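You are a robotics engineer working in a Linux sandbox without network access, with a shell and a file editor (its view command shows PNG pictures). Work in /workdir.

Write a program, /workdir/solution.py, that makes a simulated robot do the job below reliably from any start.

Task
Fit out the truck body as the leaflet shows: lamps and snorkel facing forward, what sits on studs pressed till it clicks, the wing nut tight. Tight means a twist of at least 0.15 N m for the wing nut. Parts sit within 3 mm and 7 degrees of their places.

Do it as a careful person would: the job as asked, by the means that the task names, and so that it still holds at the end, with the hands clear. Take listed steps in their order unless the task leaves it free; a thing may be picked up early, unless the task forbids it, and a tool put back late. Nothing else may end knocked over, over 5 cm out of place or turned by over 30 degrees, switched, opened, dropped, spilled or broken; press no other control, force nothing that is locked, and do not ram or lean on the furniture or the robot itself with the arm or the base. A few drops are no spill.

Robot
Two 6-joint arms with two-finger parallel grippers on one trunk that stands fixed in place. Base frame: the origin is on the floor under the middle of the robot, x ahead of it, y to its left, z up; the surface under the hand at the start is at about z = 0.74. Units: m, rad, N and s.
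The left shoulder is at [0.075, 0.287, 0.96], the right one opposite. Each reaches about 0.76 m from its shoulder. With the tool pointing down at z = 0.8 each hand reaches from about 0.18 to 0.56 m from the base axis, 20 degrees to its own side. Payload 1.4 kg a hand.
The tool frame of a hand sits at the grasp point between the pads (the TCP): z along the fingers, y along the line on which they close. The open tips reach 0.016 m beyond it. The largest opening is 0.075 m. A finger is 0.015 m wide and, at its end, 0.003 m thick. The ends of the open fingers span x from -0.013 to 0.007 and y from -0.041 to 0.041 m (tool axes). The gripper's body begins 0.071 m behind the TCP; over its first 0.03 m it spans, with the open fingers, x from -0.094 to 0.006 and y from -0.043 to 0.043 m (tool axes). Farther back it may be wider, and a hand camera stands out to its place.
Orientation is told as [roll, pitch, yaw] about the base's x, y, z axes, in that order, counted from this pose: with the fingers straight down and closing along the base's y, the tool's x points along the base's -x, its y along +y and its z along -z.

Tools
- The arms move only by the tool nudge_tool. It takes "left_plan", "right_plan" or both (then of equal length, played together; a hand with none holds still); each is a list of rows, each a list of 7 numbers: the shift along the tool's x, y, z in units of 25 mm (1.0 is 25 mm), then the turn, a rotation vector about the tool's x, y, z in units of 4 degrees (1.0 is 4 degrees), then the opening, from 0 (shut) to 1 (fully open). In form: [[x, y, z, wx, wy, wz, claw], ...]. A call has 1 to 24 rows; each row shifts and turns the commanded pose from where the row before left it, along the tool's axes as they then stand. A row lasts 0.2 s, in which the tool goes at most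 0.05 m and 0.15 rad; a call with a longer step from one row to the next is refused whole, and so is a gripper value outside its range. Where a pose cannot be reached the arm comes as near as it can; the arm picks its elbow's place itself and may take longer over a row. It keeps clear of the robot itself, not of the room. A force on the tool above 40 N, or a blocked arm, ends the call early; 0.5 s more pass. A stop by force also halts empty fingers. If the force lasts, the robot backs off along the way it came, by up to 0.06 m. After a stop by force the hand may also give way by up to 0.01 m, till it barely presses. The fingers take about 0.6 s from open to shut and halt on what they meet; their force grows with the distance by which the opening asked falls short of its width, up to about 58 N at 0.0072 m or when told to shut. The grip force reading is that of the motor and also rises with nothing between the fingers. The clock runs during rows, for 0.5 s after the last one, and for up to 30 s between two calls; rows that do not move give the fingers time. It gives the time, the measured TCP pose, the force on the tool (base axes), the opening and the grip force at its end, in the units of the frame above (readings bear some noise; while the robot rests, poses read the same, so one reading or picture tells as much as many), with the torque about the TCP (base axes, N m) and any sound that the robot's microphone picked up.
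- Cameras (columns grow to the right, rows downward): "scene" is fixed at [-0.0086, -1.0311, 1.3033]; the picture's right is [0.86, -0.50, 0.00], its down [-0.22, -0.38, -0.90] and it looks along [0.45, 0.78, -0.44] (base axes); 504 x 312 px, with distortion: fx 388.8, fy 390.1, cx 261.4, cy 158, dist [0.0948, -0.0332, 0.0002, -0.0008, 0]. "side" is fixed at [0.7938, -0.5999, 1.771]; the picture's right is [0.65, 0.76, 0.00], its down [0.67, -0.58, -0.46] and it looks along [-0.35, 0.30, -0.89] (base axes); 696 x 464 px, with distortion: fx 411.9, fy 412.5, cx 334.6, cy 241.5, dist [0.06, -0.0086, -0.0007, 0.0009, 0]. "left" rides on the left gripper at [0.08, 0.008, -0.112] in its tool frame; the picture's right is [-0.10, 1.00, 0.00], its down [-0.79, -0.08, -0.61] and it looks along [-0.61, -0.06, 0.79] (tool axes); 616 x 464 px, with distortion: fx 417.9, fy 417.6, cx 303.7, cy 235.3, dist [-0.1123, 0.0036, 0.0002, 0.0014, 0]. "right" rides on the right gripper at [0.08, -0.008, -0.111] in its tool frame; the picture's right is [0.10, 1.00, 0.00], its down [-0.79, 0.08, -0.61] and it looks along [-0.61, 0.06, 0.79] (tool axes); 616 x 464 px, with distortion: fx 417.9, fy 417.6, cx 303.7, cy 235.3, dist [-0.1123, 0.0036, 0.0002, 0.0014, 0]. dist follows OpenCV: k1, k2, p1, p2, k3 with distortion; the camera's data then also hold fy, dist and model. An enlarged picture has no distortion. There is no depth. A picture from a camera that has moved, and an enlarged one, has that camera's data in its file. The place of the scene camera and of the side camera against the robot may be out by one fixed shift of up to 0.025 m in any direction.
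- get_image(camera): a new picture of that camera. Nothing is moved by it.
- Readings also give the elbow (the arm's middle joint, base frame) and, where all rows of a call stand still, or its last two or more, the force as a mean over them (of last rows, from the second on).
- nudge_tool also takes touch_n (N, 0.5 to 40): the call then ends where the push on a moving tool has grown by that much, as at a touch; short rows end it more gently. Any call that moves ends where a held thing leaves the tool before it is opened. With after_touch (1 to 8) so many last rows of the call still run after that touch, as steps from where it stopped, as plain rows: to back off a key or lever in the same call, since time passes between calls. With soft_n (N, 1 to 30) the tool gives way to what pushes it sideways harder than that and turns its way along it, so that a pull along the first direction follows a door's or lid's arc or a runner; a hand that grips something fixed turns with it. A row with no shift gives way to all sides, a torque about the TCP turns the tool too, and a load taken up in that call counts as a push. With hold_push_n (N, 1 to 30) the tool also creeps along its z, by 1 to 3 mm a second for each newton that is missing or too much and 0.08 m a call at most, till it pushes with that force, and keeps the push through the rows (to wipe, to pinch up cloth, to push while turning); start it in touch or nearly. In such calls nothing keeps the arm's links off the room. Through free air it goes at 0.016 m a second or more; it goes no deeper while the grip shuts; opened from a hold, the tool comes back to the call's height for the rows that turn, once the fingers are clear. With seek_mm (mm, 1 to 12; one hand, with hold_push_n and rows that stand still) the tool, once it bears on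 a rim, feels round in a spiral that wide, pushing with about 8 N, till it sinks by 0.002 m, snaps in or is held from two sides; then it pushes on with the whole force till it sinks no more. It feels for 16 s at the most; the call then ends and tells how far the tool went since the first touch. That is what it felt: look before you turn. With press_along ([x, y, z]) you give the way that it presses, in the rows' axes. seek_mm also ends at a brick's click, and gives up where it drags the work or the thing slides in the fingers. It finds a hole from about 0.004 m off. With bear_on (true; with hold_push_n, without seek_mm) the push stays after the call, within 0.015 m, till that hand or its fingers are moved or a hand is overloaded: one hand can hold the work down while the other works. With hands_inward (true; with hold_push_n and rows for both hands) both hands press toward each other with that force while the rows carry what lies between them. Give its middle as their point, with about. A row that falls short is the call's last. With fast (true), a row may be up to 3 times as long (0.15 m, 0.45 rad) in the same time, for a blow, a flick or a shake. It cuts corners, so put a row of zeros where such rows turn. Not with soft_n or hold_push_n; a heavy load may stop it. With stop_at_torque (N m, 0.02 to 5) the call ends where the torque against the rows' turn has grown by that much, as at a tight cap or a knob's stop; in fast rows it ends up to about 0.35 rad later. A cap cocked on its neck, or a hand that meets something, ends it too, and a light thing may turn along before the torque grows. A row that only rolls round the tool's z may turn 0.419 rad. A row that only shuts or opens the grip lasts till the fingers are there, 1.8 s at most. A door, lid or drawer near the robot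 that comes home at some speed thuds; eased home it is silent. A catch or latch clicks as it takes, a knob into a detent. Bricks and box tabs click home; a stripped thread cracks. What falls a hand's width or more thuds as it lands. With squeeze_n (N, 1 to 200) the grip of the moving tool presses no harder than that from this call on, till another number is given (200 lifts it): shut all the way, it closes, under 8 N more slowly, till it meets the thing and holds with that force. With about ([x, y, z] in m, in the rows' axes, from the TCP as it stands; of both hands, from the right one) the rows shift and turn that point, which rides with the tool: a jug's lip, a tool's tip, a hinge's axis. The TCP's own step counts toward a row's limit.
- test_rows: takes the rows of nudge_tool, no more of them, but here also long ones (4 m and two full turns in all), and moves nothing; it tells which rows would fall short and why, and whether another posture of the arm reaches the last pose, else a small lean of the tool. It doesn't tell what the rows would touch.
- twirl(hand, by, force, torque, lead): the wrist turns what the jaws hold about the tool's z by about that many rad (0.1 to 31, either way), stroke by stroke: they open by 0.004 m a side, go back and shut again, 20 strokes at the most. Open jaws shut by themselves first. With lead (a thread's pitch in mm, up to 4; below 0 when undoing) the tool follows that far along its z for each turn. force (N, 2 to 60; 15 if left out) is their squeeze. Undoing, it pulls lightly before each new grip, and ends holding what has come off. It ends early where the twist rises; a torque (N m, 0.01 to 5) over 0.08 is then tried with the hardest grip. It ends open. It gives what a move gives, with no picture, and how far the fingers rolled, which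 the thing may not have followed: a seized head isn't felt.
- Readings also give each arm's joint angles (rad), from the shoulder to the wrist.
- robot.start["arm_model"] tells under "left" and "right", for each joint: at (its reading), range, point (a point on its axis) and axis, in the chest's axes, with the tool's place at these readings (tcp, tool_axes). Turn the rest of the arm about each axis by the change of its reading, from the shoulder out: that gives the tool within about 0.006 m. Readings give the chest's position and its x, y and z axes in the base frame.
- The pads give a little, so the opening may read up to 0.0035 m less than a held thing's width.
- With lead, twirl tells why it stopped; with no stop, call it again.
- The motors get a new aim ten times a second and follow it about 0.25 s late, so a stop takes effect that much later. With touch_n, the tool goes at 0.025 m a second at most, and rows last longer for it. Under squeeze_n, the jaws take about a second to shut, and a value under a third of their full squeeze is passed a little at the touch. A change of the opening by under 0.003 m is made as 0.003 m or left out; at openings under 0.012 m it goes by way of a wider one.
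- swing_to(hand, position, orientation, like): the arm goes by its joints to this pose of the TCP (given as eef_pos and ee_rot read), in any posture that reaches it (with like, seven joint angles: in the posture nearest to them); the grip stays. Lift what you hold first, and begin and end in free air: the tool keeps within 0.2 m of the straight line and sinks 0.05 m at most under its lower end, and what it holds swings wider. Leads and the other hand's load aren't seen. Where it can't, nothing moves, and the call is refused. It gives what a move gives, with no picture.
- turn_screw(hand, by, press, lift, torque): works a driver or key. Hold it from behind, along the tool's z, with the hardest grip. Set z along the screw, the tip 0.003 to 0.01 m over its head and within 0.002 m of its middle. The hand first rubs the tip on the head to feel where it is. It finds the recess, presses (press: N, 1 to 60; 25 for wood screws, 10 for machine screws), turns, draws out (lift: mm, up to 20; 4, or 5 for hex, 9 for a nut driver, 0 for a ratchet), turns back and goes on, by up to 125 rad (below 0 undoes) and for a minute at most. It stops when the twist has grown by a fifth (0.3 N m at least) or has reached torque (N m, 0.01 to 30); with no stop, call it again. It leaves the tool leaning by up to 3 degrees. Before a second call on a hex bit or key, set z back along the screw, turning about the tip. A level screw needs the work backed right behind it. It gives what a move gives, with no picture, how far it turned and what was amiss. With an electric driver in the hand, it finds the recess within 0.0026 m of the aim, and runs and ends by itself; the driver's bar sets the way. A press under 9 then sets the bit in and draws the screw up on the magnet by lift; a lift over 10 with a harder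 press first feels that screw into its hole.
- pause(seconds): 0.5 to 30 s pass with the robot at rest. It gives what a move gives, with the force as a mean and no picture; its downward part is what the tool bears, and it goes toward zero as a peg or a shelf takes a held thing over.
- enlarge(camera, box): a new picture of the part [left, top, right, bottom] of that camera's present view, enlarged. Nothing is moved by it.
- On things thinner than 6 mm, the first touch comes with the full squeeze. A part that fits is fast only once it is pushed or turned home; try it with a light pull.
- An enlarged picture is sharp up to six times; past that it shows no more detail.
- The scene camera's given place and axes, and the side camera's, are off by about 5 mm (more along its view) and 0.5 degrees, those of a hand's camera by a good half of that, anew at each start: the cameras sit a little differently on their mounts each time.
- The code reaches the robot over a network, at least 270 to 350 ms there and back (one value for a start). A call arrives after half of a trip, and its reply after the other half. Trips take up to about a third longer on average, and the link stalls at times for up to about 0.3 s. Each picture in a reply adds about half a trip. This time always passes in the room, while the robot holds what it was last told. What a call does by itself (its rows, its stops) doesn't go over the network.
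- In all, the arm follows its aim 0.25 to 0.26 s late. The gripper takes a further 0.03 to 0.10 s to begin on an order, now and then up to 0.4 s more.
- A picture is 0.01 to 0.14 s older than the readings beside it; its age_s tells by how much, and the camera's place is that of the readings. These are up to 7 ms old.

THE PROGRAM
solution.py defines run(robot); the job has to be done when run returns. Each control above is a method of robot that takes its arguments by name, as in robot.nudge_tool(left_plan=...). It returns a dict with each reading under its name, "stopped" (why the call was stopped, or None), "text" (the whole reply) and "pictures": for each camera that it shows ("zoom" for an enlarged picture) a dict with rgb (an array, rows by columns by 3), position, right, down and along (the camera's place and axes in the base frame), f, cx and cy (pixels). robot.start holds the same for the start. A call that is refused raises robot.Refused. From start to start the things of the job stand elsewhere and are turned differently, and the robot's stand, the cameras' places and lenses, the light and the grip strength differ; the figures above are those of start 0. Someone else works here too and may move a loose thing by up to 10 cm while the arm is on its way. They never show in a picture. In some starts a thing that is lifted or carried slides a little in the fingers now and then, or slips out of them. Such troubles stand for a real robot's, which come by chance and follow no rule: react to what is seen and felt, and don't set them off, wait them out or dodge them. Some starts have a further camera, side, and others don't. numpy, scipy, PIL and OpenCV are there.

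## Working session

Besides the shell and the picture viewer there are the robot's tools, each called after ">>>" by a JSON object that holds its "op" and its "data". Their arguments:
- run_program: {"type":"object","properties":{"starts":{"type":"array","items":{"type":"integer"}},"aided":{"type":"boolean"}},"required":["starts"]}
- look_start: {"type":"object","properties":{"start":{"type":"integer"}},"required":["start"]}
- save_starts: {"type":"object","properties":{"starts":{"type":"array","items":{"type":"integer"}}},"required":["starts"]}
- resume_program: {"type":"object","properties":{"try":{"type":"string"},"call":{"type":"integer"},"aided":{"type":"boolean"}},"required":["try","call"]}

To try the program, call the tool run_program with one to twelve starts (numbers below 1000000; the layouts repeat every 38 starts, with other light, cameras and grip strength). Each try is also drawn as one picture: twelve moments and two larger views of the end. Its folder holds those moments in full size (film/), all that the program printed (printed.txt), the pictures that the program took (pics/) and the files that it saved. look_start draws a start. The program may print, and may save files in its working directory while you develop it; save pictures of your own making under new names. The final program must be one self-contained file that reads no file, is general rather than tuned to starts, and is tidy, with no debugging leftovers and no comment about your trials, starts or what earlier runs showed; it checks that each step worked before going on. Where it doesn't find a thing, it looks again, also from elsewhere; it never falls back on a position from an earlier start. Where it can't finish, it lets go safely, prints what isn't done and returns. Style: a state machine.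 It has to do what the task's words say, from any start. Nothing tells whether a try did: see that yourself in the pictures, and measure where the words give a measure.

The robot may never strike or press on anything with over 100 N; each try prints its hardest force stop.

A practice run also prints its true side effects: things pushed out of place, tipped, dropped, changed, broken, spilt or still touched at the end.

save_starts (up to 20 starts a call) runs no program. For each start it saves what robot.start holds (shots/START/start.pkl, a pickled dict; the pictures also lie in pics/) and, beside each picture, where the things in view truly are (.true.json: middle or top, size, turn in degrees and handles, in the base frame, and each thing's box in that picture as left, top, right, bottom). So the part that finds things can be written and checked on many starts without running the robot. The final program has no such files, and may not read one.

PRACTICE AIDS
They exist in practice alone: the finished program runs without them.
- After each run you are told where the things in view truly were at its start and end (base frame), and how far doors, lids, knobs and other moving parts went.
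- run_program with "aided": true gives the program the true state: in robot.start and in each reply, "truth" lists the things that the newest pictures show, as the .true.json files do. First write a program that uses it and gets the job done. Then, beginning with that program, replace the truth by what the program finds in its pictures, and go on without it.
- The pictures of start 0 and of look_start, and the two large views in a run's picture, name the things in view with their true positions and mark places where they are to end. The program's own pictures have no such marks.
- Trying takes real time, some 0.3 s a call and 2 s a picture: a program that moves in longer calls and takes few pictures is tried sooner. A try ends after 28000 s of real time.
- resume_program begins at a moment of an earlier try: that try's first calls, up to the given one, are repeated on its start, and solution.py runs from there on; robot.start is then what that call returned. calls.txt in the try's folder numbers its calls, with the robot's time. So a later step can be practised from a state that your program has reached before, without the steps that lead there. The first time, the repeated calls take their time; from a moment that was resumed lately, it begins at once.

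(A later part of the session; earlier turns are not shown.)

```bash
cd /workdir; cat src/e_parts.py src/g_motion.py
```

```text
# ---------------------------------------------------------------- the parts: how each can be held, and where it belongs

@dataclasses.dataclass(eq=False)
class Pinch:
    """Where the fingers can close on a thing (mm, in its own axes)."""
    point: tuple
    axis: np.ndarray
    width: float
    depths: tuple   # how far the fingertips may reach past the point
    cost: float = 0.0


@dataclasses.dataclass(eq=False)
class Grasp:
    pinch: Pinch
    tool: np.ndarray
    cost: float = 0.0
    rough: bool = False  # the pads do not lie flat on the thing, which may turn between them

    @property
    def width(self):
        return self.pinch.width * MM

    def sweep(self, wider):
        """Balls for the space that the hand needs to get there with its fingers so much wider than the thing."""
        balls = hand_balls(min(self.width + wider, OPEN))
        tips = balls[(balls[:, 2] > 0.01) | (balls[:, 3] > 0.02)]
        return placed(self.tool, np.vstack([balls] + [tips - (0, 0, back, 0) for back in (0.006, 0.012, 0.02, 0.03, 0.04)]))


class Grasps(list):
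    """Grasps with their poses, the spaces they need and their costs as arrays."""

    def __init__(self, grasps):
        super().__init__(grasps)
        self.tools, self.costs = np.array([grasp.tool for grasp in self]), np.array([grasp.cost for grasp in self])
        self.sweeps = np.array([grasp.sweep(6 * MM) for grasp in self], np.float32)


def spins(count):
    return poses(turns(2, np.arange(count) * 2 * np.pi / count), np.zeros(3))


UPRIGHT = np.eye(3)


@dataclasses.dataclass(eq=False)
class Kind:
    """What is known of a kind of thing beforehand. Lengths are in mm, in the thing's own axes."""
    pieces: object
    pinches: tuple = ()
    folds: int = 1            # it is the same again after this part of a turn about its z
    pegs: tuple = ((0, 0),)   # where studs, or the walls of a holder, first meet it
    entry: float = 6          # how high over its seat they do so
    crown: tuple = None       # where a fingertip can press it home, if it clicks
    rests: tuple = (UPRIGHT,)  # how it usually lies on the table
    wobble: float = 0.3       # and by how many degrees it may lean from that
    ends: tuple = ()          # more points at which it can be got hold of

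    def solid(self):
        return Solid(self.pieces())

    def twins(self):
        return spins(self.folds)

    def lies(self):
        """Every way in which it can come to rest, also after a fall."""
        found, corners = list(self.rests), self.solid.corners - self.solid.balls[:, :3].mean(0)
        ups = -ConvexHull(corners).equations[:, :3]
        tipped = turns(2, np.arange(8) * np.pi / 4) @ rot_x(10 * DEG) @ Z
        for up in ups[(ups @ corners.T).min(1).argsort()[::-1]]:
            lie = rot_of(unit(np.cross(up, Z) + 1e-9 * X) * np.arccos(np.clip(up[2], -1, 1)))
            steady = (tipped @ lie @ corners.T).min(1).max() < (corners @ up).min() + 0.1 * MM
            if steady and (self.twins[:, :3, :3] @ up @ np.array(found)[:, 2].T).max() < np.cos(25 * DEG):
                found.append(lie)
        return found

    def grasps(self):
        """Every way to hold the thing that keeps the hand off the rest of it."""
        found = []
        for pinch in self.pinches:
            start = unit(np.cross(pinch.axis, X if abs(pinch.axis[0]) < 0.01 else Z if abs(pinch.axis[2]) < 0.01 else Y))
            for angle, side, depth in itertools.product(np.arange(-180, 180, 7.5) * DEG, SIDES, pinch.depths):
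                along, across = rot_of(pinch.axis * angle) @ start, side * pinch.axis
                tool = pose(np.c_[np.cross(across, along), across, along], MM * (pinch.point + along * (depth - 16)))
                found.append(Grasp(pinch, tool, pinch.cost + 1 - depth / max(pinch.depths)))
        return self.fitting(found)

    def fitting(self, grasps):
        free = clearance(np.array([grasp.sweep(5 * MM) for grasp in grasps], np.float32), [(self.solid, np.eye(4))], -1) > 0.3 * MM
        return Grasps(grasp for grasp, good in zip(grasps, free) if good)

    def rough_grasps(self, place, feasible):
        """Ways to get hold of the thing at a pose from any side, among the tool poses that pass a test."""
        ways = np.radians(list(itertools.product(range(0, 360, 15), (0, 12, -12, 24, -24), range(-56, 57, 8))))
        rotations = place[:3, :3].T @ turns(2, ways[:, 0]) @ turns(0, ways[:, 1]) @ turns(1, ways[:, 2]) @ DOWN
        points = np.unique(np.vstack([carry(twin, [pinch.point for pinch in self.pinches] + list(self.ends)) for twin in self.twins]).round(), axis=0)
        tools = np.array([poses(rotations, MM * (point + rotations[..., 2] * (depth - 16))) for point in points for depth in (6, 2)]).reshape(-1, 4, 4)
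        tools = tools[feasible(place @ tools)]
        across = np.arange(-34, 35)
        pad = MM * np.array([(x, y, z, 0) for y in across for x in (-5, 0, 5) for z in (6, 11, 15)])
        depths = self.solid.distance(placed(tools, pad)[..., :3].reshape(-1, 3)).reshape(len(tools), len(across), 9)
        found = []
        for tool, free in zip(tools, depths.min(2) > 0):
            low, high = across[free & (across <= 0)].max(initial=-99), across[free & (across >= 0)].min(initial=99)
            if 4 < high - low < 64:
                point = carry(tool, MM * np.array([0, (low + high) / 2, 12]))
                pinch, slant = Pinch(point / MM, tool[:3, 1], high - low - 1, ()), abs(place[2, :3] @ tool[:3, 1])
                found.append(Grasp(pinch, tool @ shift(MM * Y * (low + high) / 2), 2 * slant + norm(point - self.solid.middle) / 0.05, True))
        return self.fitting(found) if found else []

    def pokes(self):
        """Ways to set the shut fingertips on its crown."""
        shut = Pinch(self.crown, Y, -6, ())
        leans = [rot_z(way) @ rot_y(tilt) @ rot_z(-way) for tilt in np.arange(0, 41, 10) * DEG for way in np.arange(8 if tilt else 1) * np.pi / 4]
        tools = (poses(np.array(leans), MM * np.array(self.crown))[:, None] @ spins(8) @ pose(DOWN, (0, 0, 0.016))).reshape(-1, 4, 4)
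        return Grasps(Grasp(shut, shift(Z * (self.crown[2] * MM + MM - placed(tool, FINGER_BALLS)[:, 2].min())) @ tool) for tool in tools)


def can_kind(paint):
    pinches = Pinch((0, 0, 31), Y, 33.5, (8, 5)), Pinch((0, 0, 33), X, 15.4, (8, 5)), Pinch((0, 0, 20), Y, 33.5, (5, 2), 0.7)
    return Kind(lambda: can(paint), pinches, 2, ((0, 17), (0, -17)), 14)


def round_pinches(point, axis, about, angles, width, depths, cost=0.0):
    """Pinches on something round, whose axes are turned about it by some degrees."""
    return [Pinch(point, rot_of(about * angle * DEG) @ axis, width, depths, cost + abs(angle) / 60) for angle in angles]


KINDS = {
    'leaflet': Kind(leaflet), 'stand': Kind(stand), 'berth': Kind(lambda: [(slab(486, 194, 0, 150), 'tan', 'none')]),
    'truck': Kind(truck, [Pinch((x, side * 92.4, 80), Y, 5, (13, 10, 7), (-x - 100) / 50) for x in (-105, -125) for side in SIDES] +
                  [Pinch((-228.9, y, 80), X, 5, (13, 10), 4) for y in (-60, 0, 60)]),
    'pallet': Kind(pallet, [Pinch((side * 16, 0, 9), X, 7, (3.5, 2)) for side in SIDES], 2),
    'rack': Kind(rack, [pinch for x in (-25, 0, 22) for side in SIDES for pinch in
                        round_pinches((x, side * 76.8, 29.3), Y, X, (0, 25, -25, 45, -45), 5.6, (12, 7), abs(x) / 40)],
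                 pegs=((31.6, 48), (31.6, -48), (-52.7, 58), (-52.7, -58)), crown=(-10, 0, 11)),
    'lamp': Kind(lamp, round_pinches((2.5, 0, 18.6), Y, X, (0, 15, -15, 30, -30), 20, (7, 5, 3)) +
                 [Pinch((0, 0, 18.6), X, 14, (7, 4), 0.2), Pinch((2, 0, 14.3), Z, 28.6, (6, 3), 1)],
                 crown=(3, 0, 28.6), rests=(rot_y(-90 * DEG), UPRIGHT)),
    'board': Kind(board, [Pinch((0, 0, 5), Y, 28, (3.5, 2, 0.5))], 2, ((29, 0), (-29, 0)), crown=(0, 0, 7.6), ends=((25, 0, 5),)),
    'case': Kind(case, [Pinch((0, 0, 21), Y, 35, (10, 6)), Pinch((0, 0, 21), X, 57, (10, 6))], 2, ((16, 0), (-16, 0)), crown=(0, 0, 28)),
    'snorkel': Kind(snorkel, [Pinch((0, 0, z), rot_z(a * DEG) @ X, 11.4, (7, 4, 2), cost) for z, cost in ((22, 0), (42, 0.2)) for a in (0, 45, 90, 135)] +
                    [Pinch((0, 0, 63), Y, 10.4, (10, 6), 0.2)], crown=(2, 0, 70.2), rests=(rot_x(93 * DEG), rot_x(-93 * DEG), UPRIGHT), wobble=1, ends=((0, 0, 6),)),
    'winch': Kind(winch, [Pinch((0, 0, 18), Y, 46, (9, 5, 3)), Pinch((0, 0, 17), X, 18, (7, 5), 0.3), Pinch((0, 0, 13), Z, 26, (7, 4), 0.7)],
                  2, ((0, 14), (0, -14)), crown=(0, 0, 26), rests=(rot_y(93 * DEG), UPRIGHT), wobble=1),
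    'bull bar': Kind(bull_bar, round_pinches((0, 0, 72.1), X, Y, (0, 20, -20), 8, (10, 6)) + [Pinch((0, 0, 40.5), Z, 5, (5, 3), 0.5)] +
                     [Pinch((0, side * 62, z), Y, 8, (6, 4, 2), 1) for side in SIDES for z in (19, 27, 52)],
                     2, ((0, 62), (0, -62)), crown=(0, 0, 76.1), rests=(rot_y(96 * DEG), UPRIGHT)),
    'water can': can_kind('blue'), 'fuel can': can_kind('red'),
    'cooler': Kind(cooler, [Pinch((0, 0, 28), Y, 50.5, (10, 6)), Pinch((0, 0, 28), X, 35, (10, 6))], 2, ((0, 14), (0, -14)), crown=(0, 0, 36.3)),
    'extinguisher': Kind(extinguisher, [Pinch((0, 0, 28), Y, 13.6, (8, 5, 2))], 12, entry=14),
    'tyre': Kind(tyre, [Pinch((0, 0, 28), Y, 16, (6, 4), 0.3), Pinch((0, 35, 26), Y, 23, (7, 4))], 12, entry=42),
    'nut': Kind(wing_nut, [Pinch((0, 0, 13), Y, 32, (6, 4, 2))], 2, entry=8, rests=(rot_y(95 * DEG), UPRIGHT), wobble=8, ends=((0, 0, 6),)),
}

Step = collections.namedtuple('Step', 'name base at')  # a kind, what it goes on, and where (mm)

JOB = [Step('rack', 'truck', (-7.9, 0, 148.1)),
       *[Step('lamp', 'rack', (59.4, y, 11.3)) for y in (57, 19, -19, -57)],
       *[Step('board', 'rack', (-10.5, y, 11.3)) for y in (47, -47)],
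       Step('case', 'rack', (-10.4, 0, 11.3)), Step('snorkel', 'truck', (96.4, -79.9, 85.8)),
       Step('winch', 'truck', (226.9, 0, 34.5)), Step('bull bar', 'truck', (226.9, 0, 34.5)),
       Step('water can', 'truck', (-186.3, -52, 62.3)), Step('fuel can', 'truck', (-208.3, -52, 62.3)),
       Step('cooler', 'truck', (-112.7, -50, 62.3)), Step('extinguisher', 'truck', (-157.4, -51.9, 62.3)),
       Step('tyre', 'truck', (-156.6, 38.1, 62.3)), Step('nut', 'truck', (-156.6, 38.1, 95.3))]


def seats_of(step):
    """The poses on its base at which a step's part is in its place."""
    return shift(np.multiply(step.at, MM)) @ (spins(12) if step.name == 'nut' else KINDS[step.name].twins)


def seats_on_truck(step):
    return (seats_of(JOB[0]) if step.base == 'rack' else np.eye(4)) @ seats_of(step)


# ---------------------------------------------------------------- moving the soft arms

LEVERS = np.array([0.45, 0.45, 0.4, 0.24, 0.17, 0.08])  # about how far each joint is from the fingertips
SCATTER = spread_of(0.55, 0.1)  # of what the tool makes of a command
SHY_BALLS = np.vstack([hand_balls(0.05)[:-len(PALM_BALLS):5] + (0, 0, 0, 0.008), PALM_BALLS[:-4] + (0, 0, 0, 0.022)])
SUBSETS = np.array(list(itertools.product((0, 1), repeat=6)))[1:]


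class Trouble(Exception):
    """A step did not go as planned."""


class Astray(Trouble):
    def __init__(self, thing):
        super().__init__(f'the {thing.name} is not where it was')
        self.thing = thing


def yardstick(tool, points, weights=np.eye(3), tilt=0.012):
    """Rows that turn a small step of the tool into the weighted lengths by which it misses at some points."""
    rotation = tool[:3, :3]
    rows = [weights @ np.c_[rotation, -skew(point - tool[:3, 3]) @ rotation] / np.sqrt(len(points)) for point in points]
    return np.vstack(rows + [np.c_[np.zeros((3, 3)), tilt * rotation]])


def shyness(tools):
    """How much further than it insists the robot is from its own body, at some tool poses as read."""
    return clearance(placed(tools, SHY_BALLS), [(KINDS['stand'].solid, np.eye(4))], 0)


def eased(rows):
    """Shares of a way that starts and ends gently, for a way that would take so many rows at an even pace."""
    count = 2 + int(1.3 * rows)
    return (1 - np.cos(np.pi * np.arange(1, count + 1) / count))[:, None] / 2


class Driver:
    """Carries out motions, keeping the world up to date."""

    def __init__(self, robot, world):
        self.robot, self.world, self.reply, self.clicks = robot, world, robot.start, 0

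    def call(self, control, **arguments):
        try:
            self.reply = getattr(self.robot, control)(**arguments)
        except self.robot.Refused as refusal:
            raise Trouble(f'{control} was refused: {refusal}')
        self.world.note(self.reply)
        self.clicks += sum(line.count('snap') + line.count('click') for line in self.reply['text'].splitlines() if line.startswith('heard'))
        trace(self, control, arguments)  # dev
        return self.reply

    def picture(self, camera, around=None, radius=0.0):
        """A view from a camera, enlarged about a point if one is given; None if that point is not in its picture."""
        if around is None:
            view = camera.view(self.robot.get_image(camera=camera.name)['pictures'][camera.name])
        else:
            point = carry(inv(camera.pose), around)
            centre = camera.pixels(point)
            if point[2] < 0.03 or (centre < 0).any() or (centre > camera.size).any():
                return None
            half = camera.size / 2 * np.clip(2 * radius * camera.lens['f'] / point[2] / camera.size[1], 1 / 6, 1)
            centre = centre.clip(half, camera.size - half)
            box = [float(value) for value in (*(centre - half), *(centre + half))]
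            view = camera.view(self.robot.enlarge(camera=camera.name, box=box)['pictures']['zoom'])
        self.world.expose(view)
        return view

    def anchor(self, arm):
        """Gives the arm a known aim again. Only in free air."""
        if arm.adrift:
            arm.aim, arm.adrift = arm.q + arm.leads(arm.q, 0), False
            tool = forward(arm.hand, arm.aim)
            self.call('swing_to', hand=arm.hand, position=tool[:3, 3].tolist(), orientation=Rotation.from_matrix(tool[:3, :3] @ DOWN).as_euler('xyz').tolist())

    def play(self, arm, aims, **options):
        """Sends the joints' aims as rows, one for every 0.2 s. False if the arm was stopped on the way."""
        rows = []
        for aim in aims:
            whole = step_of(inv(forward(arm.hand, arm.aim)) @ forward(arm.hand, aim))
            between = forward(arm.hand, np.linspace(arm.aim, aim, 2 + int(max(norm(whole[:3]) / 0.04, norm(whole[3:]) / 0.12))))
            rows += [np.r_[step_of(inv(a) @ b) / np.repeat((0.025, 4 * DEG), 3), arm.opening / OPEN] for a, b in zip(between, between[1:])]
            arm.aim = aim
        for first in range(0, len(rows), 24):
            if self.call('nudge_tool', **{arm.hand + '_plan': np.array(rows[first:first + 24]).tolist()}, **options)['stopped']:
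                arm.aim, arm.adrift = arm.q, True
                return False
        return True

    def bear(self, arm, aims):
        if not self.play(arm, aims):
            raise Trouble(f'the {arm.hand} arm was stopped')

    def grip(self, arm, opening):
        rows = 1 + int(abs(opening - arm.width) / 0.025)
        arm.opening = min(opening, OPEN)
        self.play(arm, [arm.aim] * (rows + 1))

    def move(self, arm, postures, free=True):
        """Goes through closely spaced postures. Each aim leads its joint by the friction, and ends where the joint is at ease."""
        at, ways, aims = arm.q, np.zeros(6), []
        for q in postures:
            at, ways = q, np.where(np.abs(q - at) > 1e-5, np.sign(q - at), ways)
            aims.append(q + arm.leads(q, ways))
        self.bear(arm, aims + [aims[-1], aims[-1], at + arm.leads(at, 0)])
        if free:
            arm.learn(at, ways)

    def follow(self, arm, postures, pace=0.025):
        """Goes through postures, halting at each."""
        path = [arm.q]
        for q in postures:
            step = q - path[-1]
            path += list(path[-1] + eased(np.abs(step * np.maximum(LEVERS, 0.2)).max() / pace) * step * (np.abs(step) > 0.002))
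        self.move(arm, path[1:])

    def glide(self, arm, *tools, pace=0.012, free=True):
        """Takes the tool along straight lines through some poses."""
        path, at = [arm.q], arm.pose
        for tool in tools:
            step = np.r_[tool[:3, 3] - at[:3, 3], vector_of(tool[:3, :3] @ at[:3, :3].T)]
            postures, margins = arm.posture(displaced(at, eased(max(norm(step[:3]), 0.2 * norm(step[3:])) / pace) * step))
            if margins[-1] < -0.03 and free:
                raise Trouble(f'the {arm.hand} arm cannot reach that far')
            postures = postures[:max(1, (margins > -0.03).sum())].clip(LOWEST, HIGHEST)
            path += list(np.where(np.abs(postures - path[-1]).max(0) > 0.002, postures, path[-1]))
            at = tool
        self.move(arm, path[1:], free)

    def trim(self, arm, goal, rows):
        """One small step toward a tool pose, by only those joints that are worth their scatter."""
        wanted, steering = rows @ step_of(inv(arm.pose) @ goal), jacobian(arm.hand, arm.q)
        slopes = rows @ steering
        used, scatter = slopes * SUBSETS[:, None], np.linalg.solve(steering, np.sqrt(SCATTER))
        normal = np.swapaxes(used, 1, 2) @ used + np.diag((0.07 * norm(slopes, axis=0)) ** 2 + 1e-9)
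        steps = np.linalg.solve(normal, (wanted @ used)[..., None])[..., 0]
        strays = 0.7 * ((used @ scatter) ** 2).sum((1, 2)) + 0.3 * ((used * norm(scatter, axis=1)) ** 2).sum((1, 2))
        step, before = steps[(((steps @ slopes.T - wanted) ** 2).sum(1) + 0.3 * strays).argmin()], arm.q
        self.move(arm, [arm.q + step])
        log('    trim', norm(wanted) / MM, (step / MM).round(), ((arm.q - before) / MM).round())  # dev

    def settle(self, arm, goal, rows, within, tries=8):
        """Trims till the tool is near enough to a pose by a yardstick, and tells how near it is."""
        for attempt in range(tries + 1):
            miss = norm(rows @ step_of(inv(arm.pose) @ goal))
            if miss < within * (1 + attempt / tries) or attempt == tries:
                log('  settled', attempt, miss / MM)  # dev
                if miss > within + 5 * MM:
                    raise Trouble(f'the {arm.hand} arm does not get where it should')
                return miss
            self.trim(arm, goal, rows)

    def offsets(self, arm, force, point, torque=np.zeros(3)):
        """How far the joints' aims must lead for the tool to put a force and a torque on something at a point."""
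        tool = arm.pose
        wrench = np.r_[force @ tool[:3, :3], (torque + np.cross(point - tool[:3, 3], force)) @ tool[:3, :3]]
        return jacobian(arm.hand, arm.q).T @ wrench / STIFFNESS

    # -------- ways through free air

    def bulk(self, arm):
        """Balls in the tool's axes for the hand and for what it carries."""
        carried = [placed(inv(arm.pose) @ thing.pose, thing.solid.balls) for thing in self.world.things if thing.rides_on(arm)]
        return np.vstack([hand_balls(max(arm.width, arm.opening))] + carried)

    def other(self, arm):
        return next(one for one in self.world.arms.values() if one is not arm)

    def elbow_room(self, arm, postures, balls):
        """The clearance from the other arm in each of a stack of postures."""
        mine = np.concatenate([placed(arm.tool(postures), balls[::5]), link_balls(arm.hand, postures)], 1)
        theirs = self.other(arm).balls()[::-2]
        apart = cdist(mine[..., :3].reshape(-1, 3), theirs[:, :3]) - theirs[:, 3]
        return (apart.min(1).reshape(mine.shape[:2]) - mine[..., 3]).min(1) - 0.03

    def room(self, arm, postures, balls, obstacles, others=True):
        """The clearance of the tool's balls and of the arm's links in each of a stack of postures."""
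        least = np.min([clearance(placed(arm.tool(postures), balls), obstacles), clearance(link_balls(arm.hand, postures), obstacles[:-1]),
                        shyness(forward(arm.hand, postures)) + 0.012], 0)
        return np.minimum(least, self.elbow_room(arm, postures, balls)) if others else least

    def route(self, arm, goal):
        """Postures that lead to a goal posture through free air, or None."""
        balls, obstacles = self.bulk(arm), self.world.obstacles(arm)
        ends = np.array([arm.q, goal])
        tight = self.room(arm, ends, balls, obstacles)
        random = np.random.default_rng(0)
        tools = np.repeat(arm.tool(ends), 40, 0)
        inward = (SHOULDERS[arm.hand] - tools[:, :3, 3]) * (1, 1, 0)
        tools[:, :3, 3] += random.uniform(0.02, 0.22, (80, 1)) * Z + random.uniform(-0.15, 0.5, (80, 1)) * inward + random.normal(0, 0.02, (80, 3))
        lifted = backward(arm.hand, tools)[0]
        mixed = ends[0] + random.uniform(0, 1, (60, 1)) * (ends[1] - ends[0]) + random.normal((0, -0.35, -0.1, 0, 0, 0), 0.3, (60, 6))
        nodes = np.vstack([lifted, mixed]).clip(LOWEST + 0.06, HIGHEST - 0.06)
        nodes = np.vstack([ends, nodes[self.room(arm, nodes, balls, obstacles) > 0.03]])
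        lengths = cdist(nodes * LEVERS, nodes * LEVERS) + 0.06
        checked = set()
        for _ in range(250):
            before = dijkstra(lengths, indices=0, return_predecessors=True)[1]
            if before[1] < 0:
                return None
            way = [1]
            while way[0]:
                way.insert(0, before[way[0]])
            fresh = [pair for pair in zip(way, way[1:]) if pair not in checked]
            if not fresh:
                return nodes[way[1:]]
            a, b = fresh[0]
            line = np.linspace(nodes[a], nodes[b], 3 + int(lengths[a, b] / 0.012))
            needed = np.minimum((0.7 * tight.clip(None, 0.04) - 0.001 + 0.25 * cdist(line * LEVERS, ends * LEVERS)).min(1), 0.022)
            if (self.room(arm, line, balls, obstacles) < needed).any():
                lengths[a, b] = lengths[b, a] = 0
            checked.add((a, b))
        return None

    def parking(self, arm):
        return np.array([np.sign(SHOULDERS[arm.hand][1]) * 0.9, -0.2, 1.6, 1.2, np.pi / 2, 0])

    def travel(self, arm, goal):
        """Takes an arm to a posture, with the other one out of its way."""
        other = self.other(arm)
        way = self.route(arm, goal) if self.elbow_room(arm, goal[None], self.bulk(arm))[0] > 0.035 else None
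        if way is None and norm(other.q - self.parking(other)) > 0.2:
            self.anchor(other)
            aside = self.route(other, self.parking(other))
            if aside is not None:
                self.follow(other, aside)
            way = self.route(arm, goal)
        if way is None:
            raise Trouble(f'no free way for the {arm.hand} arm')
        self.anchor(arm)
        self.follow(arm, way, 0.03 if arm.held is None else 0.022)
```

```bash
cd /workdir; cat src/i_plan.py
```

```text
# ---------------------------------------------------------------- choosing hands, grasps and ways round

BACK_OFF = 0.04
REGRASP = 1.5  # what it costs to put a thing down and take it anew


@dataclasses.dataclass
class Move:
    """A thing, as turned by one of its twins, is taken to a place: on its base, or on the table if there is none."""
    thing: Thing
    twin: np.ndarray
    arm: Arm
    grasp: Grasp
    place: np.ndarray
    base: Thing = None


def lean(tools):
    return np.arccos(np.clip(-tools[..., 2, 2], -1, 1))


def heading_of(place):
    return np.arctan2(place[1, 0], place[0, 0])


def slide(start, end, pitch):
    """Poses about so far apart that lead from one pose on the table to another."""
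    step = np.r_[end[:3, 3] - start[:3, 3], vector_of(end[:3, :3] @ start[:3, :3].T)]
    count = 1 + int((norm(step[:3]) + 0.2 * norm(step[3:])) / pitch)
    return displaced(start, np.arange(1, count + 1)[:, None] / count * step)


def lies_on(thing, pallet):
    return clearance(placed(shift(-0.008 * Z) @ thing.pose, thing.solid.balls), [(pallet.solid, pallet.pose)], 0) < 0.004 and thing.middle[2] > PALLET_Z


def strain(arm, tools, rise, fine):
    """What it costs an arm to work at each of some tool poses: infinite where it cannot get there, back off and rise."""
    costs = np.full(len(tools), np.inf)
    rough, margins = backward(arm.hand, tools)
    near = np.flatnonzero(margins > -0.25)
    if len(near):
        at = displaced(tools[near], -arm.errors @ arm.effects(rough[near])[1])
        postures, margins = backward(arm.hand, np.stack([at, at @ shift(-0.025 * Z), shift(rise * Z) @ at], 1))
        margins = (margins + (0, 0.03, 0.03)).min(1)
        good = (margins > 0.06) & (np.abs(postures - postures[:, :1]).max((1, 2)) < 0.6)
        costs[near] = np.where(good, np.clip(1.3 - margins / 0.2, 0, None), np.inf)
        shy = shyness(at[good])
        costs[near[good]] += np.where(shy > 0, np.clip(1.5 - shy / 0.01, 0, None), np.inf)
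        if fine:  # a stretched arm is unsteady, and a wrist far from over the work gives way to a push
            points, axes, _ = chain(arm.hand, postures[:, 0])
            levers = np.abs(np.cross(axes[:, 3:5], at[:, None, :3, 3] - points[:, 3:5])[..., 2]).max(1)
            costs[near] += (0.5 / np.maximum(postures[:, 0, 2] - BEND, 0.1)) ** 2 + np.clip((levers - 0.14) / 0.04, 0, None)
    return costs + (lean(tools) / ((45 if fine else 70) * DEG)) ** 2


def tightness(sweeps, places, obstacles):
    """What it costs to squeeze the hand in between other things."""
    room = clearance(placed(places, sweeps) * (1, 1, 1, 1.1), obstacles, TABLE_Z + 0.2 * MM, 0.003)
    return np.where(room > 0.6 * MM, 1 - room / 0.003, np.inf)


class Planner:
    def __init__(self, world):
        self.world, self.arms, self.random = world, list(world.arms.values()), np.random.default_rng(0)
        self.shunned = []   # arms and tool poses at which something went wrong
        self.reserved = []  # solids and poses where nothing may be put down

    def efforts(self, grasps, places, obstacles, entry=None):
        """For each arm and grasp, the least cost of taking or leaving a thing at one of some poses, and which pose that is."""
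        tools = (places[:, None] @ grasps.tools).reshape(-1, 4, 4)
        lowest = np.array([(grasps.sweeps @ np.float32([*place[2, :3], -1])).min(1) + place[2, 3] for place in places]).ravel()
        costs, which = np.full((len(self.arms), len(tools)), np.inf), np.flatnonzero((lean(tools) < 75 * DEG) & (lowest > TABLE_Z))
        for row, arm in zip(costs, self.arms):
            row[which] = strain(arm, tools[which], 0.015 + (entry or 0) * MM, entry is not None)
        which = np.flatnonzero(np.isfinite(costs).any(0))
        if len(which):
            costs[:, which] += tightness(grasps.sweeps[which % len(grasps)], places[which // len(grasps)], obstacles)
        for row, arm in zip(costs, self.arms):
            which = np.flatnonzero(np.isfinite(row))
            if len(which):
                row[which[clearance(link_balls(arm.hand, backward(arm.hand, tools[which])[0]), obstacles[:-1]) < 0.012]] = np.inf
        for arm, tool in self.shunned:
            costs[self.arms.index(arm)] += 1.5 * np.exp(-(((tools - tool) / (0.6, 0.6, 0.6, 0.03)) ** 2).sum((1, 2)))
        costs = costs.reshape(len(self.arms), len(places), len(grasps))
        return costs.min(1), costs.argmin(1)

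    def rough_grasps(self, thing):
        def feasible(tools):
            low = placed(tools, hand_balls(0.02)[::3]) @ (0, 0, 1, -1)
            return (low.min(1) > TABLE_Z - 3 * MM) & (np.max([backward(hand, tools)[1] for hand in HANDS], 0) > -0.1)
        return thing.kind.rough_grasps(thing.pose, feasible)

    def table(self):
        """The table's axes, and the corners of the part of it on which things have been seen to stand."""
        axes = self.world.grid.pose if self.world.grid else np.eye(4)
        feet = [carry(inv(axes) @ thing.home, thing.solid.corners[(thing.solid.corners @ thing.home[2, :3]).argsort()[:8]]) for thing in self.world.things]
        feet = np.vstack(feet + [carry(inv(axes), self.world.under_hands)])
        return axes, feet.min(0)[:2], feet.max(0)[:2]

    def free_places(self, thing, count, near=None):
        """Poses at which a thing could lie free on the table, anywhere or close to some others, and what their narrowness costs."""
        solid, (axes, low, high) = thing.solid, self.table()
        if near is None:
            spots = carry(axes, np.c_[self.random.uniform(low, high, (12 * count, 2)), np.zeros(12 * count)])
            rests = [thing.kind.rests[k] for k in self.random.integers(len(thing.kind.rests), size=len(spots))]
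            rotations = turns(2, self.random.uniform(0, 2 * np.pi, len(spots))) @ rests
        else:
            near = near[self.random.integers(len(near), size=4 * count)]
            spots = near[:, :3, :3] @ solid.middle + near[:, :3, 3] + self.random.normal(0, 0.035, (len(near), 3))
            rotations = turns(2, self.random.normal(0, 0.3, len(near))) @ near[:, :3, :3]
        places = np.array([resting(solid, rotation, spot) for rotation, spot in zip(rotations, spots)])
        balls = placed(places, solid.balls)
        flat = carry(inv(axes), balls[..., :3])[..., :2]
        reach = cdist(spots[:, :2], [shoulder[:2] for shoulder in SHOULDERS.values()]).min(1)
        room = clearance(balls, self.world.obstacles(thing) + self.reserved, 0, 0.035)
        good = np.flatnonzero(((flat > low) & (flat < high)).all((1, 2)) & (reach > 0.17) & (reach < 0.58) & (room > 0.014))[:count]
        return places[good], 1 - room[good] / 0.035

    def route(self, things, final, direct=True):
        """The first move of the easiest way for one of some like things to a goal that costs each arm and grasp so much.

        The move has no place if it goes straight there."""
        kind, holding = things[0].kind, things[0].kind.grasps.costs
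        takings, twins = map(np.array, zip(*[self.efforts(kind.grasps, thing.pose @ kind.twins, self.world.obstacles(thing), None if thing.parent is None else kind.entry)
                                             for thing in things]))
        leavings, places, further = [final], [None], np.zeros(1)
        totals = (takings + holding + final)[None] + (0 if direct else np.inf)
        for count in (60, 30, 30, 60, 30):
            if totals.min() < REGRASP + final.min() + 1 or not np.isfinite(final.min() + takings.min()):
                break
            best = np.argsort(totals.min((1, 2, 3))[1:])[:5] + 1
            best = [places[k] for k in best if np.isfinite(totals[k].min())]
            for place, narrow in zip(*self.free_places(things[0], count, np.array(best) if count < 60 and best else None)):
                leavings.append(self.efforts(kind.grasps, place[None], self.world.obstacles(things[0]) + self.reserved[-1:])[0] + narrow / 4)
                places.append(place)
            hops = np.array([(leaving + holding + np.array(leavings)).min((1, 2)) for leaving in leavings]) + REGRASP
            further = dijkstra(hops, indices=0)
            totals = takings + holding + (np.array(leavings) + further[:, None, None])[:, None]
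            totals[0] += 0 if direct else np.inf
        where, which, arm, grasp = np.unravel_index(totals.argmin(), totals.shape)
        log('PLAN', things[0].name, 'direct', totals[0].min(), 'best', totals.min(), 'further', further[where], 'take', takings.min(), 'final', final.min(), len(places))  # dev
        if not np.isfinite(totals.min()):
            raise Trouble(f'no way to move the {things[0].name} was found')
        return Move(things[which], kind.twins[twins[which, arm, grasp]], self.arms[arm], kind.grasps[grasp], places[where])

    def bring(self, things, goals, base=None):
        """The next move that takes one of some like things to one of some poses on a base, or on the table."""
        kind, riders = things[0].kind, [thing for thing in things if thing.parent is not None or base is None]
        final, goal = self.efforts(kind.grasps, goals if base is None else base.pose @ goals, self.world.obstacles(*riders), base and kind.entry)
        move = self.route(things, final)
        if move.place is None:
            move.place, move.base = goals[goal[self.arms.index(move.arm), kind.grasps.index(move.grasp)]], base
        return move

    def aside(self, thing, berth):
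        """A move that takes a thing off the reserved part of the table, to where it is handy later on."""
        steps = [step for step in JOB if step.name == thing.name]
        ends = berth @ seats_on_truck(steps[0]) if steps else thing.home[None]
        around = [(KINDS['truck'].solid, berth)] * len(steps[:1]) + self.world.obstacles()[-1:]
        return self.route([thing], self.efforts(thing.kind.grasps, ends, around, thing.kind.entry)[0].clip(None, 3), False)

    # -------- the truck's place

    def lane(self, truck, berth):
        """The space that the truck crosses on its way to a pose."""
        return [(KINDS['berth'].solid, place) for place in slide(truck.pose, berth, 0.03)]

    def in_lane(self, truck, berth):
        """The loose things that the truck would come close to, the topmost first."""
        lane, loose = self.lane(truck, berth), [thing for thing in self.world.things if thing.parent is None and thing is not truck]
        found = [thing for thing in loose if clearance(placed(thing.pose, thing.solid.balls), lane, 0) < (0.002 if thing.name == 'leaflet' else 0.012)]
        return [thing for thing in loose if thing not in found and any(one.name == 'pallet' and lies_on(thing, one) for one in found)] + \
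            sorted(found, key=lambda thing: thing.name == 'pallet')

    def blockers(self, truck, berth):
        """What is in the truck's way to a pose, or would be hemmed in by it there."""
        def ease(thing, place):
            return self.efforts(thing.kind.grasps, thing.pose @ thing.kind.twins, [(truck.solid, place)] + self.world.obstacles()[-1:])[0].min()
        found = self.in_lane(truck, berth)
        parts = [thing for thing in self.world.things if thing.parent is None and thing not in found and any(step.name == thing.name for step in JOB)]
        return found + [thing for thing in parts if ease(thing, berth) > ease(thing, truck.pose) + REGRASP]

    def berth(self, truck):
        """A pose for the truck in which the hands reach all of it, judged by the boards, which cannot be held aslant."""
        def cost(place):
            reach = sum(self.efforts(KINDS['board'].grasps, place @ seats_on_truck(step), self.world.obstacles()[-1:], 0)[0].min()
                        for step in JOB if step.name == 'board')
            if place is here:
                return 2 * reach - REGRASP
            return 2 * reach + sum({'leaflet': 99, 'pallet': 1.5}.get(thing.name, 0.5) for thing in self.in_lane(truck, place)) + 3 * gap(here, place)[0]
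        here, heading = truck.pose, heading_of(truck.pose)
        turned = rot_z(np.sign(heading) * np.clip(abs(heading), 85 * DEG, 95 * DEG))
        return min([here] + [pose(turned, (x, y, TABLE_Z)) for x in (0.42, 0.44, 0.46) for y in np.arange(-0.2, 0.11, 0.04)], key=cost)

    def tow(self, truck, berth):
        """A move that slides the truck to a pose, or as far toward it as one hold allows."""
        grasps, places = truck.kind.grasps, np.array(slide(truck.pose, berth, 0.03))
        costs = [self.efforts(grasps, place[None], [(solid, place @ inv(truck.pose) @ at) for solid, at in self.world.obstacles()[:-1]
                                                    if gap(at, truck.pose)[0] < 0.3 and at[2, 3] > TABLE_Z + 0.03] + self.world.obstacles()[-1:])[0] for place in places]
        costs = np.maximum.accumulate(np.maximum(costs, self.efforts(grasps, truck.pose[None], self.world.obstacles(truck))[0])) + grasps.costs
        costs[:-1] += 3 + np.arange(len(places) - 1)[::-1, None, None] / 10
        log('PLAN tow', costs.min((1, 2)))  # dev
        if not np.isfinite(costs.min()):
            raise Trouble('no hold on the truck was found')
        far, arm, grasp = np.unravel_index(costs.argmin(), costs.shape)
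        return Move(truck, np.eye(4), self.arms[arm], grasps[grasp], places[far])

    def way_out(self, arm, pinch):
        """A place on the table for what a hand holds, as it now lies in the fingers."""
        thing, grasps = arm.held, Grasps([Grasp(pinch, inv(arm.held.local))])
        places, narrow = self.free_places(thing, 300)
        costs = narrow + [self.efforts(grasps, place[None], self.world.obstacles(thing))[0][self.arms.index(arm), 0] for place in places]
        if not np.isfinite(costs.min(initial=np.inf)):
            raise Trouble(f'no free place for the {thing.name} was found')
        return places[costs.argmin()]

    def poke(self, thing):
        """The arm, and its tool's pose on a thing, with which to press it home."""
        pokes = thing.kind.pokes
        costs = self.efforts(pokes, thing.pose[None], self.world.obstacles(), 0)[0] + lean(pokes.tools) / (20 * DEG)
        if not np.isfinite(costs.min()):
            raise Trouble(f'the {thing.name} cannot be pressed')
        arm, which = np.unravel_index(costs.argmin(), costs.shape)
        return self.arms[arm], pokes.tools[which]
```

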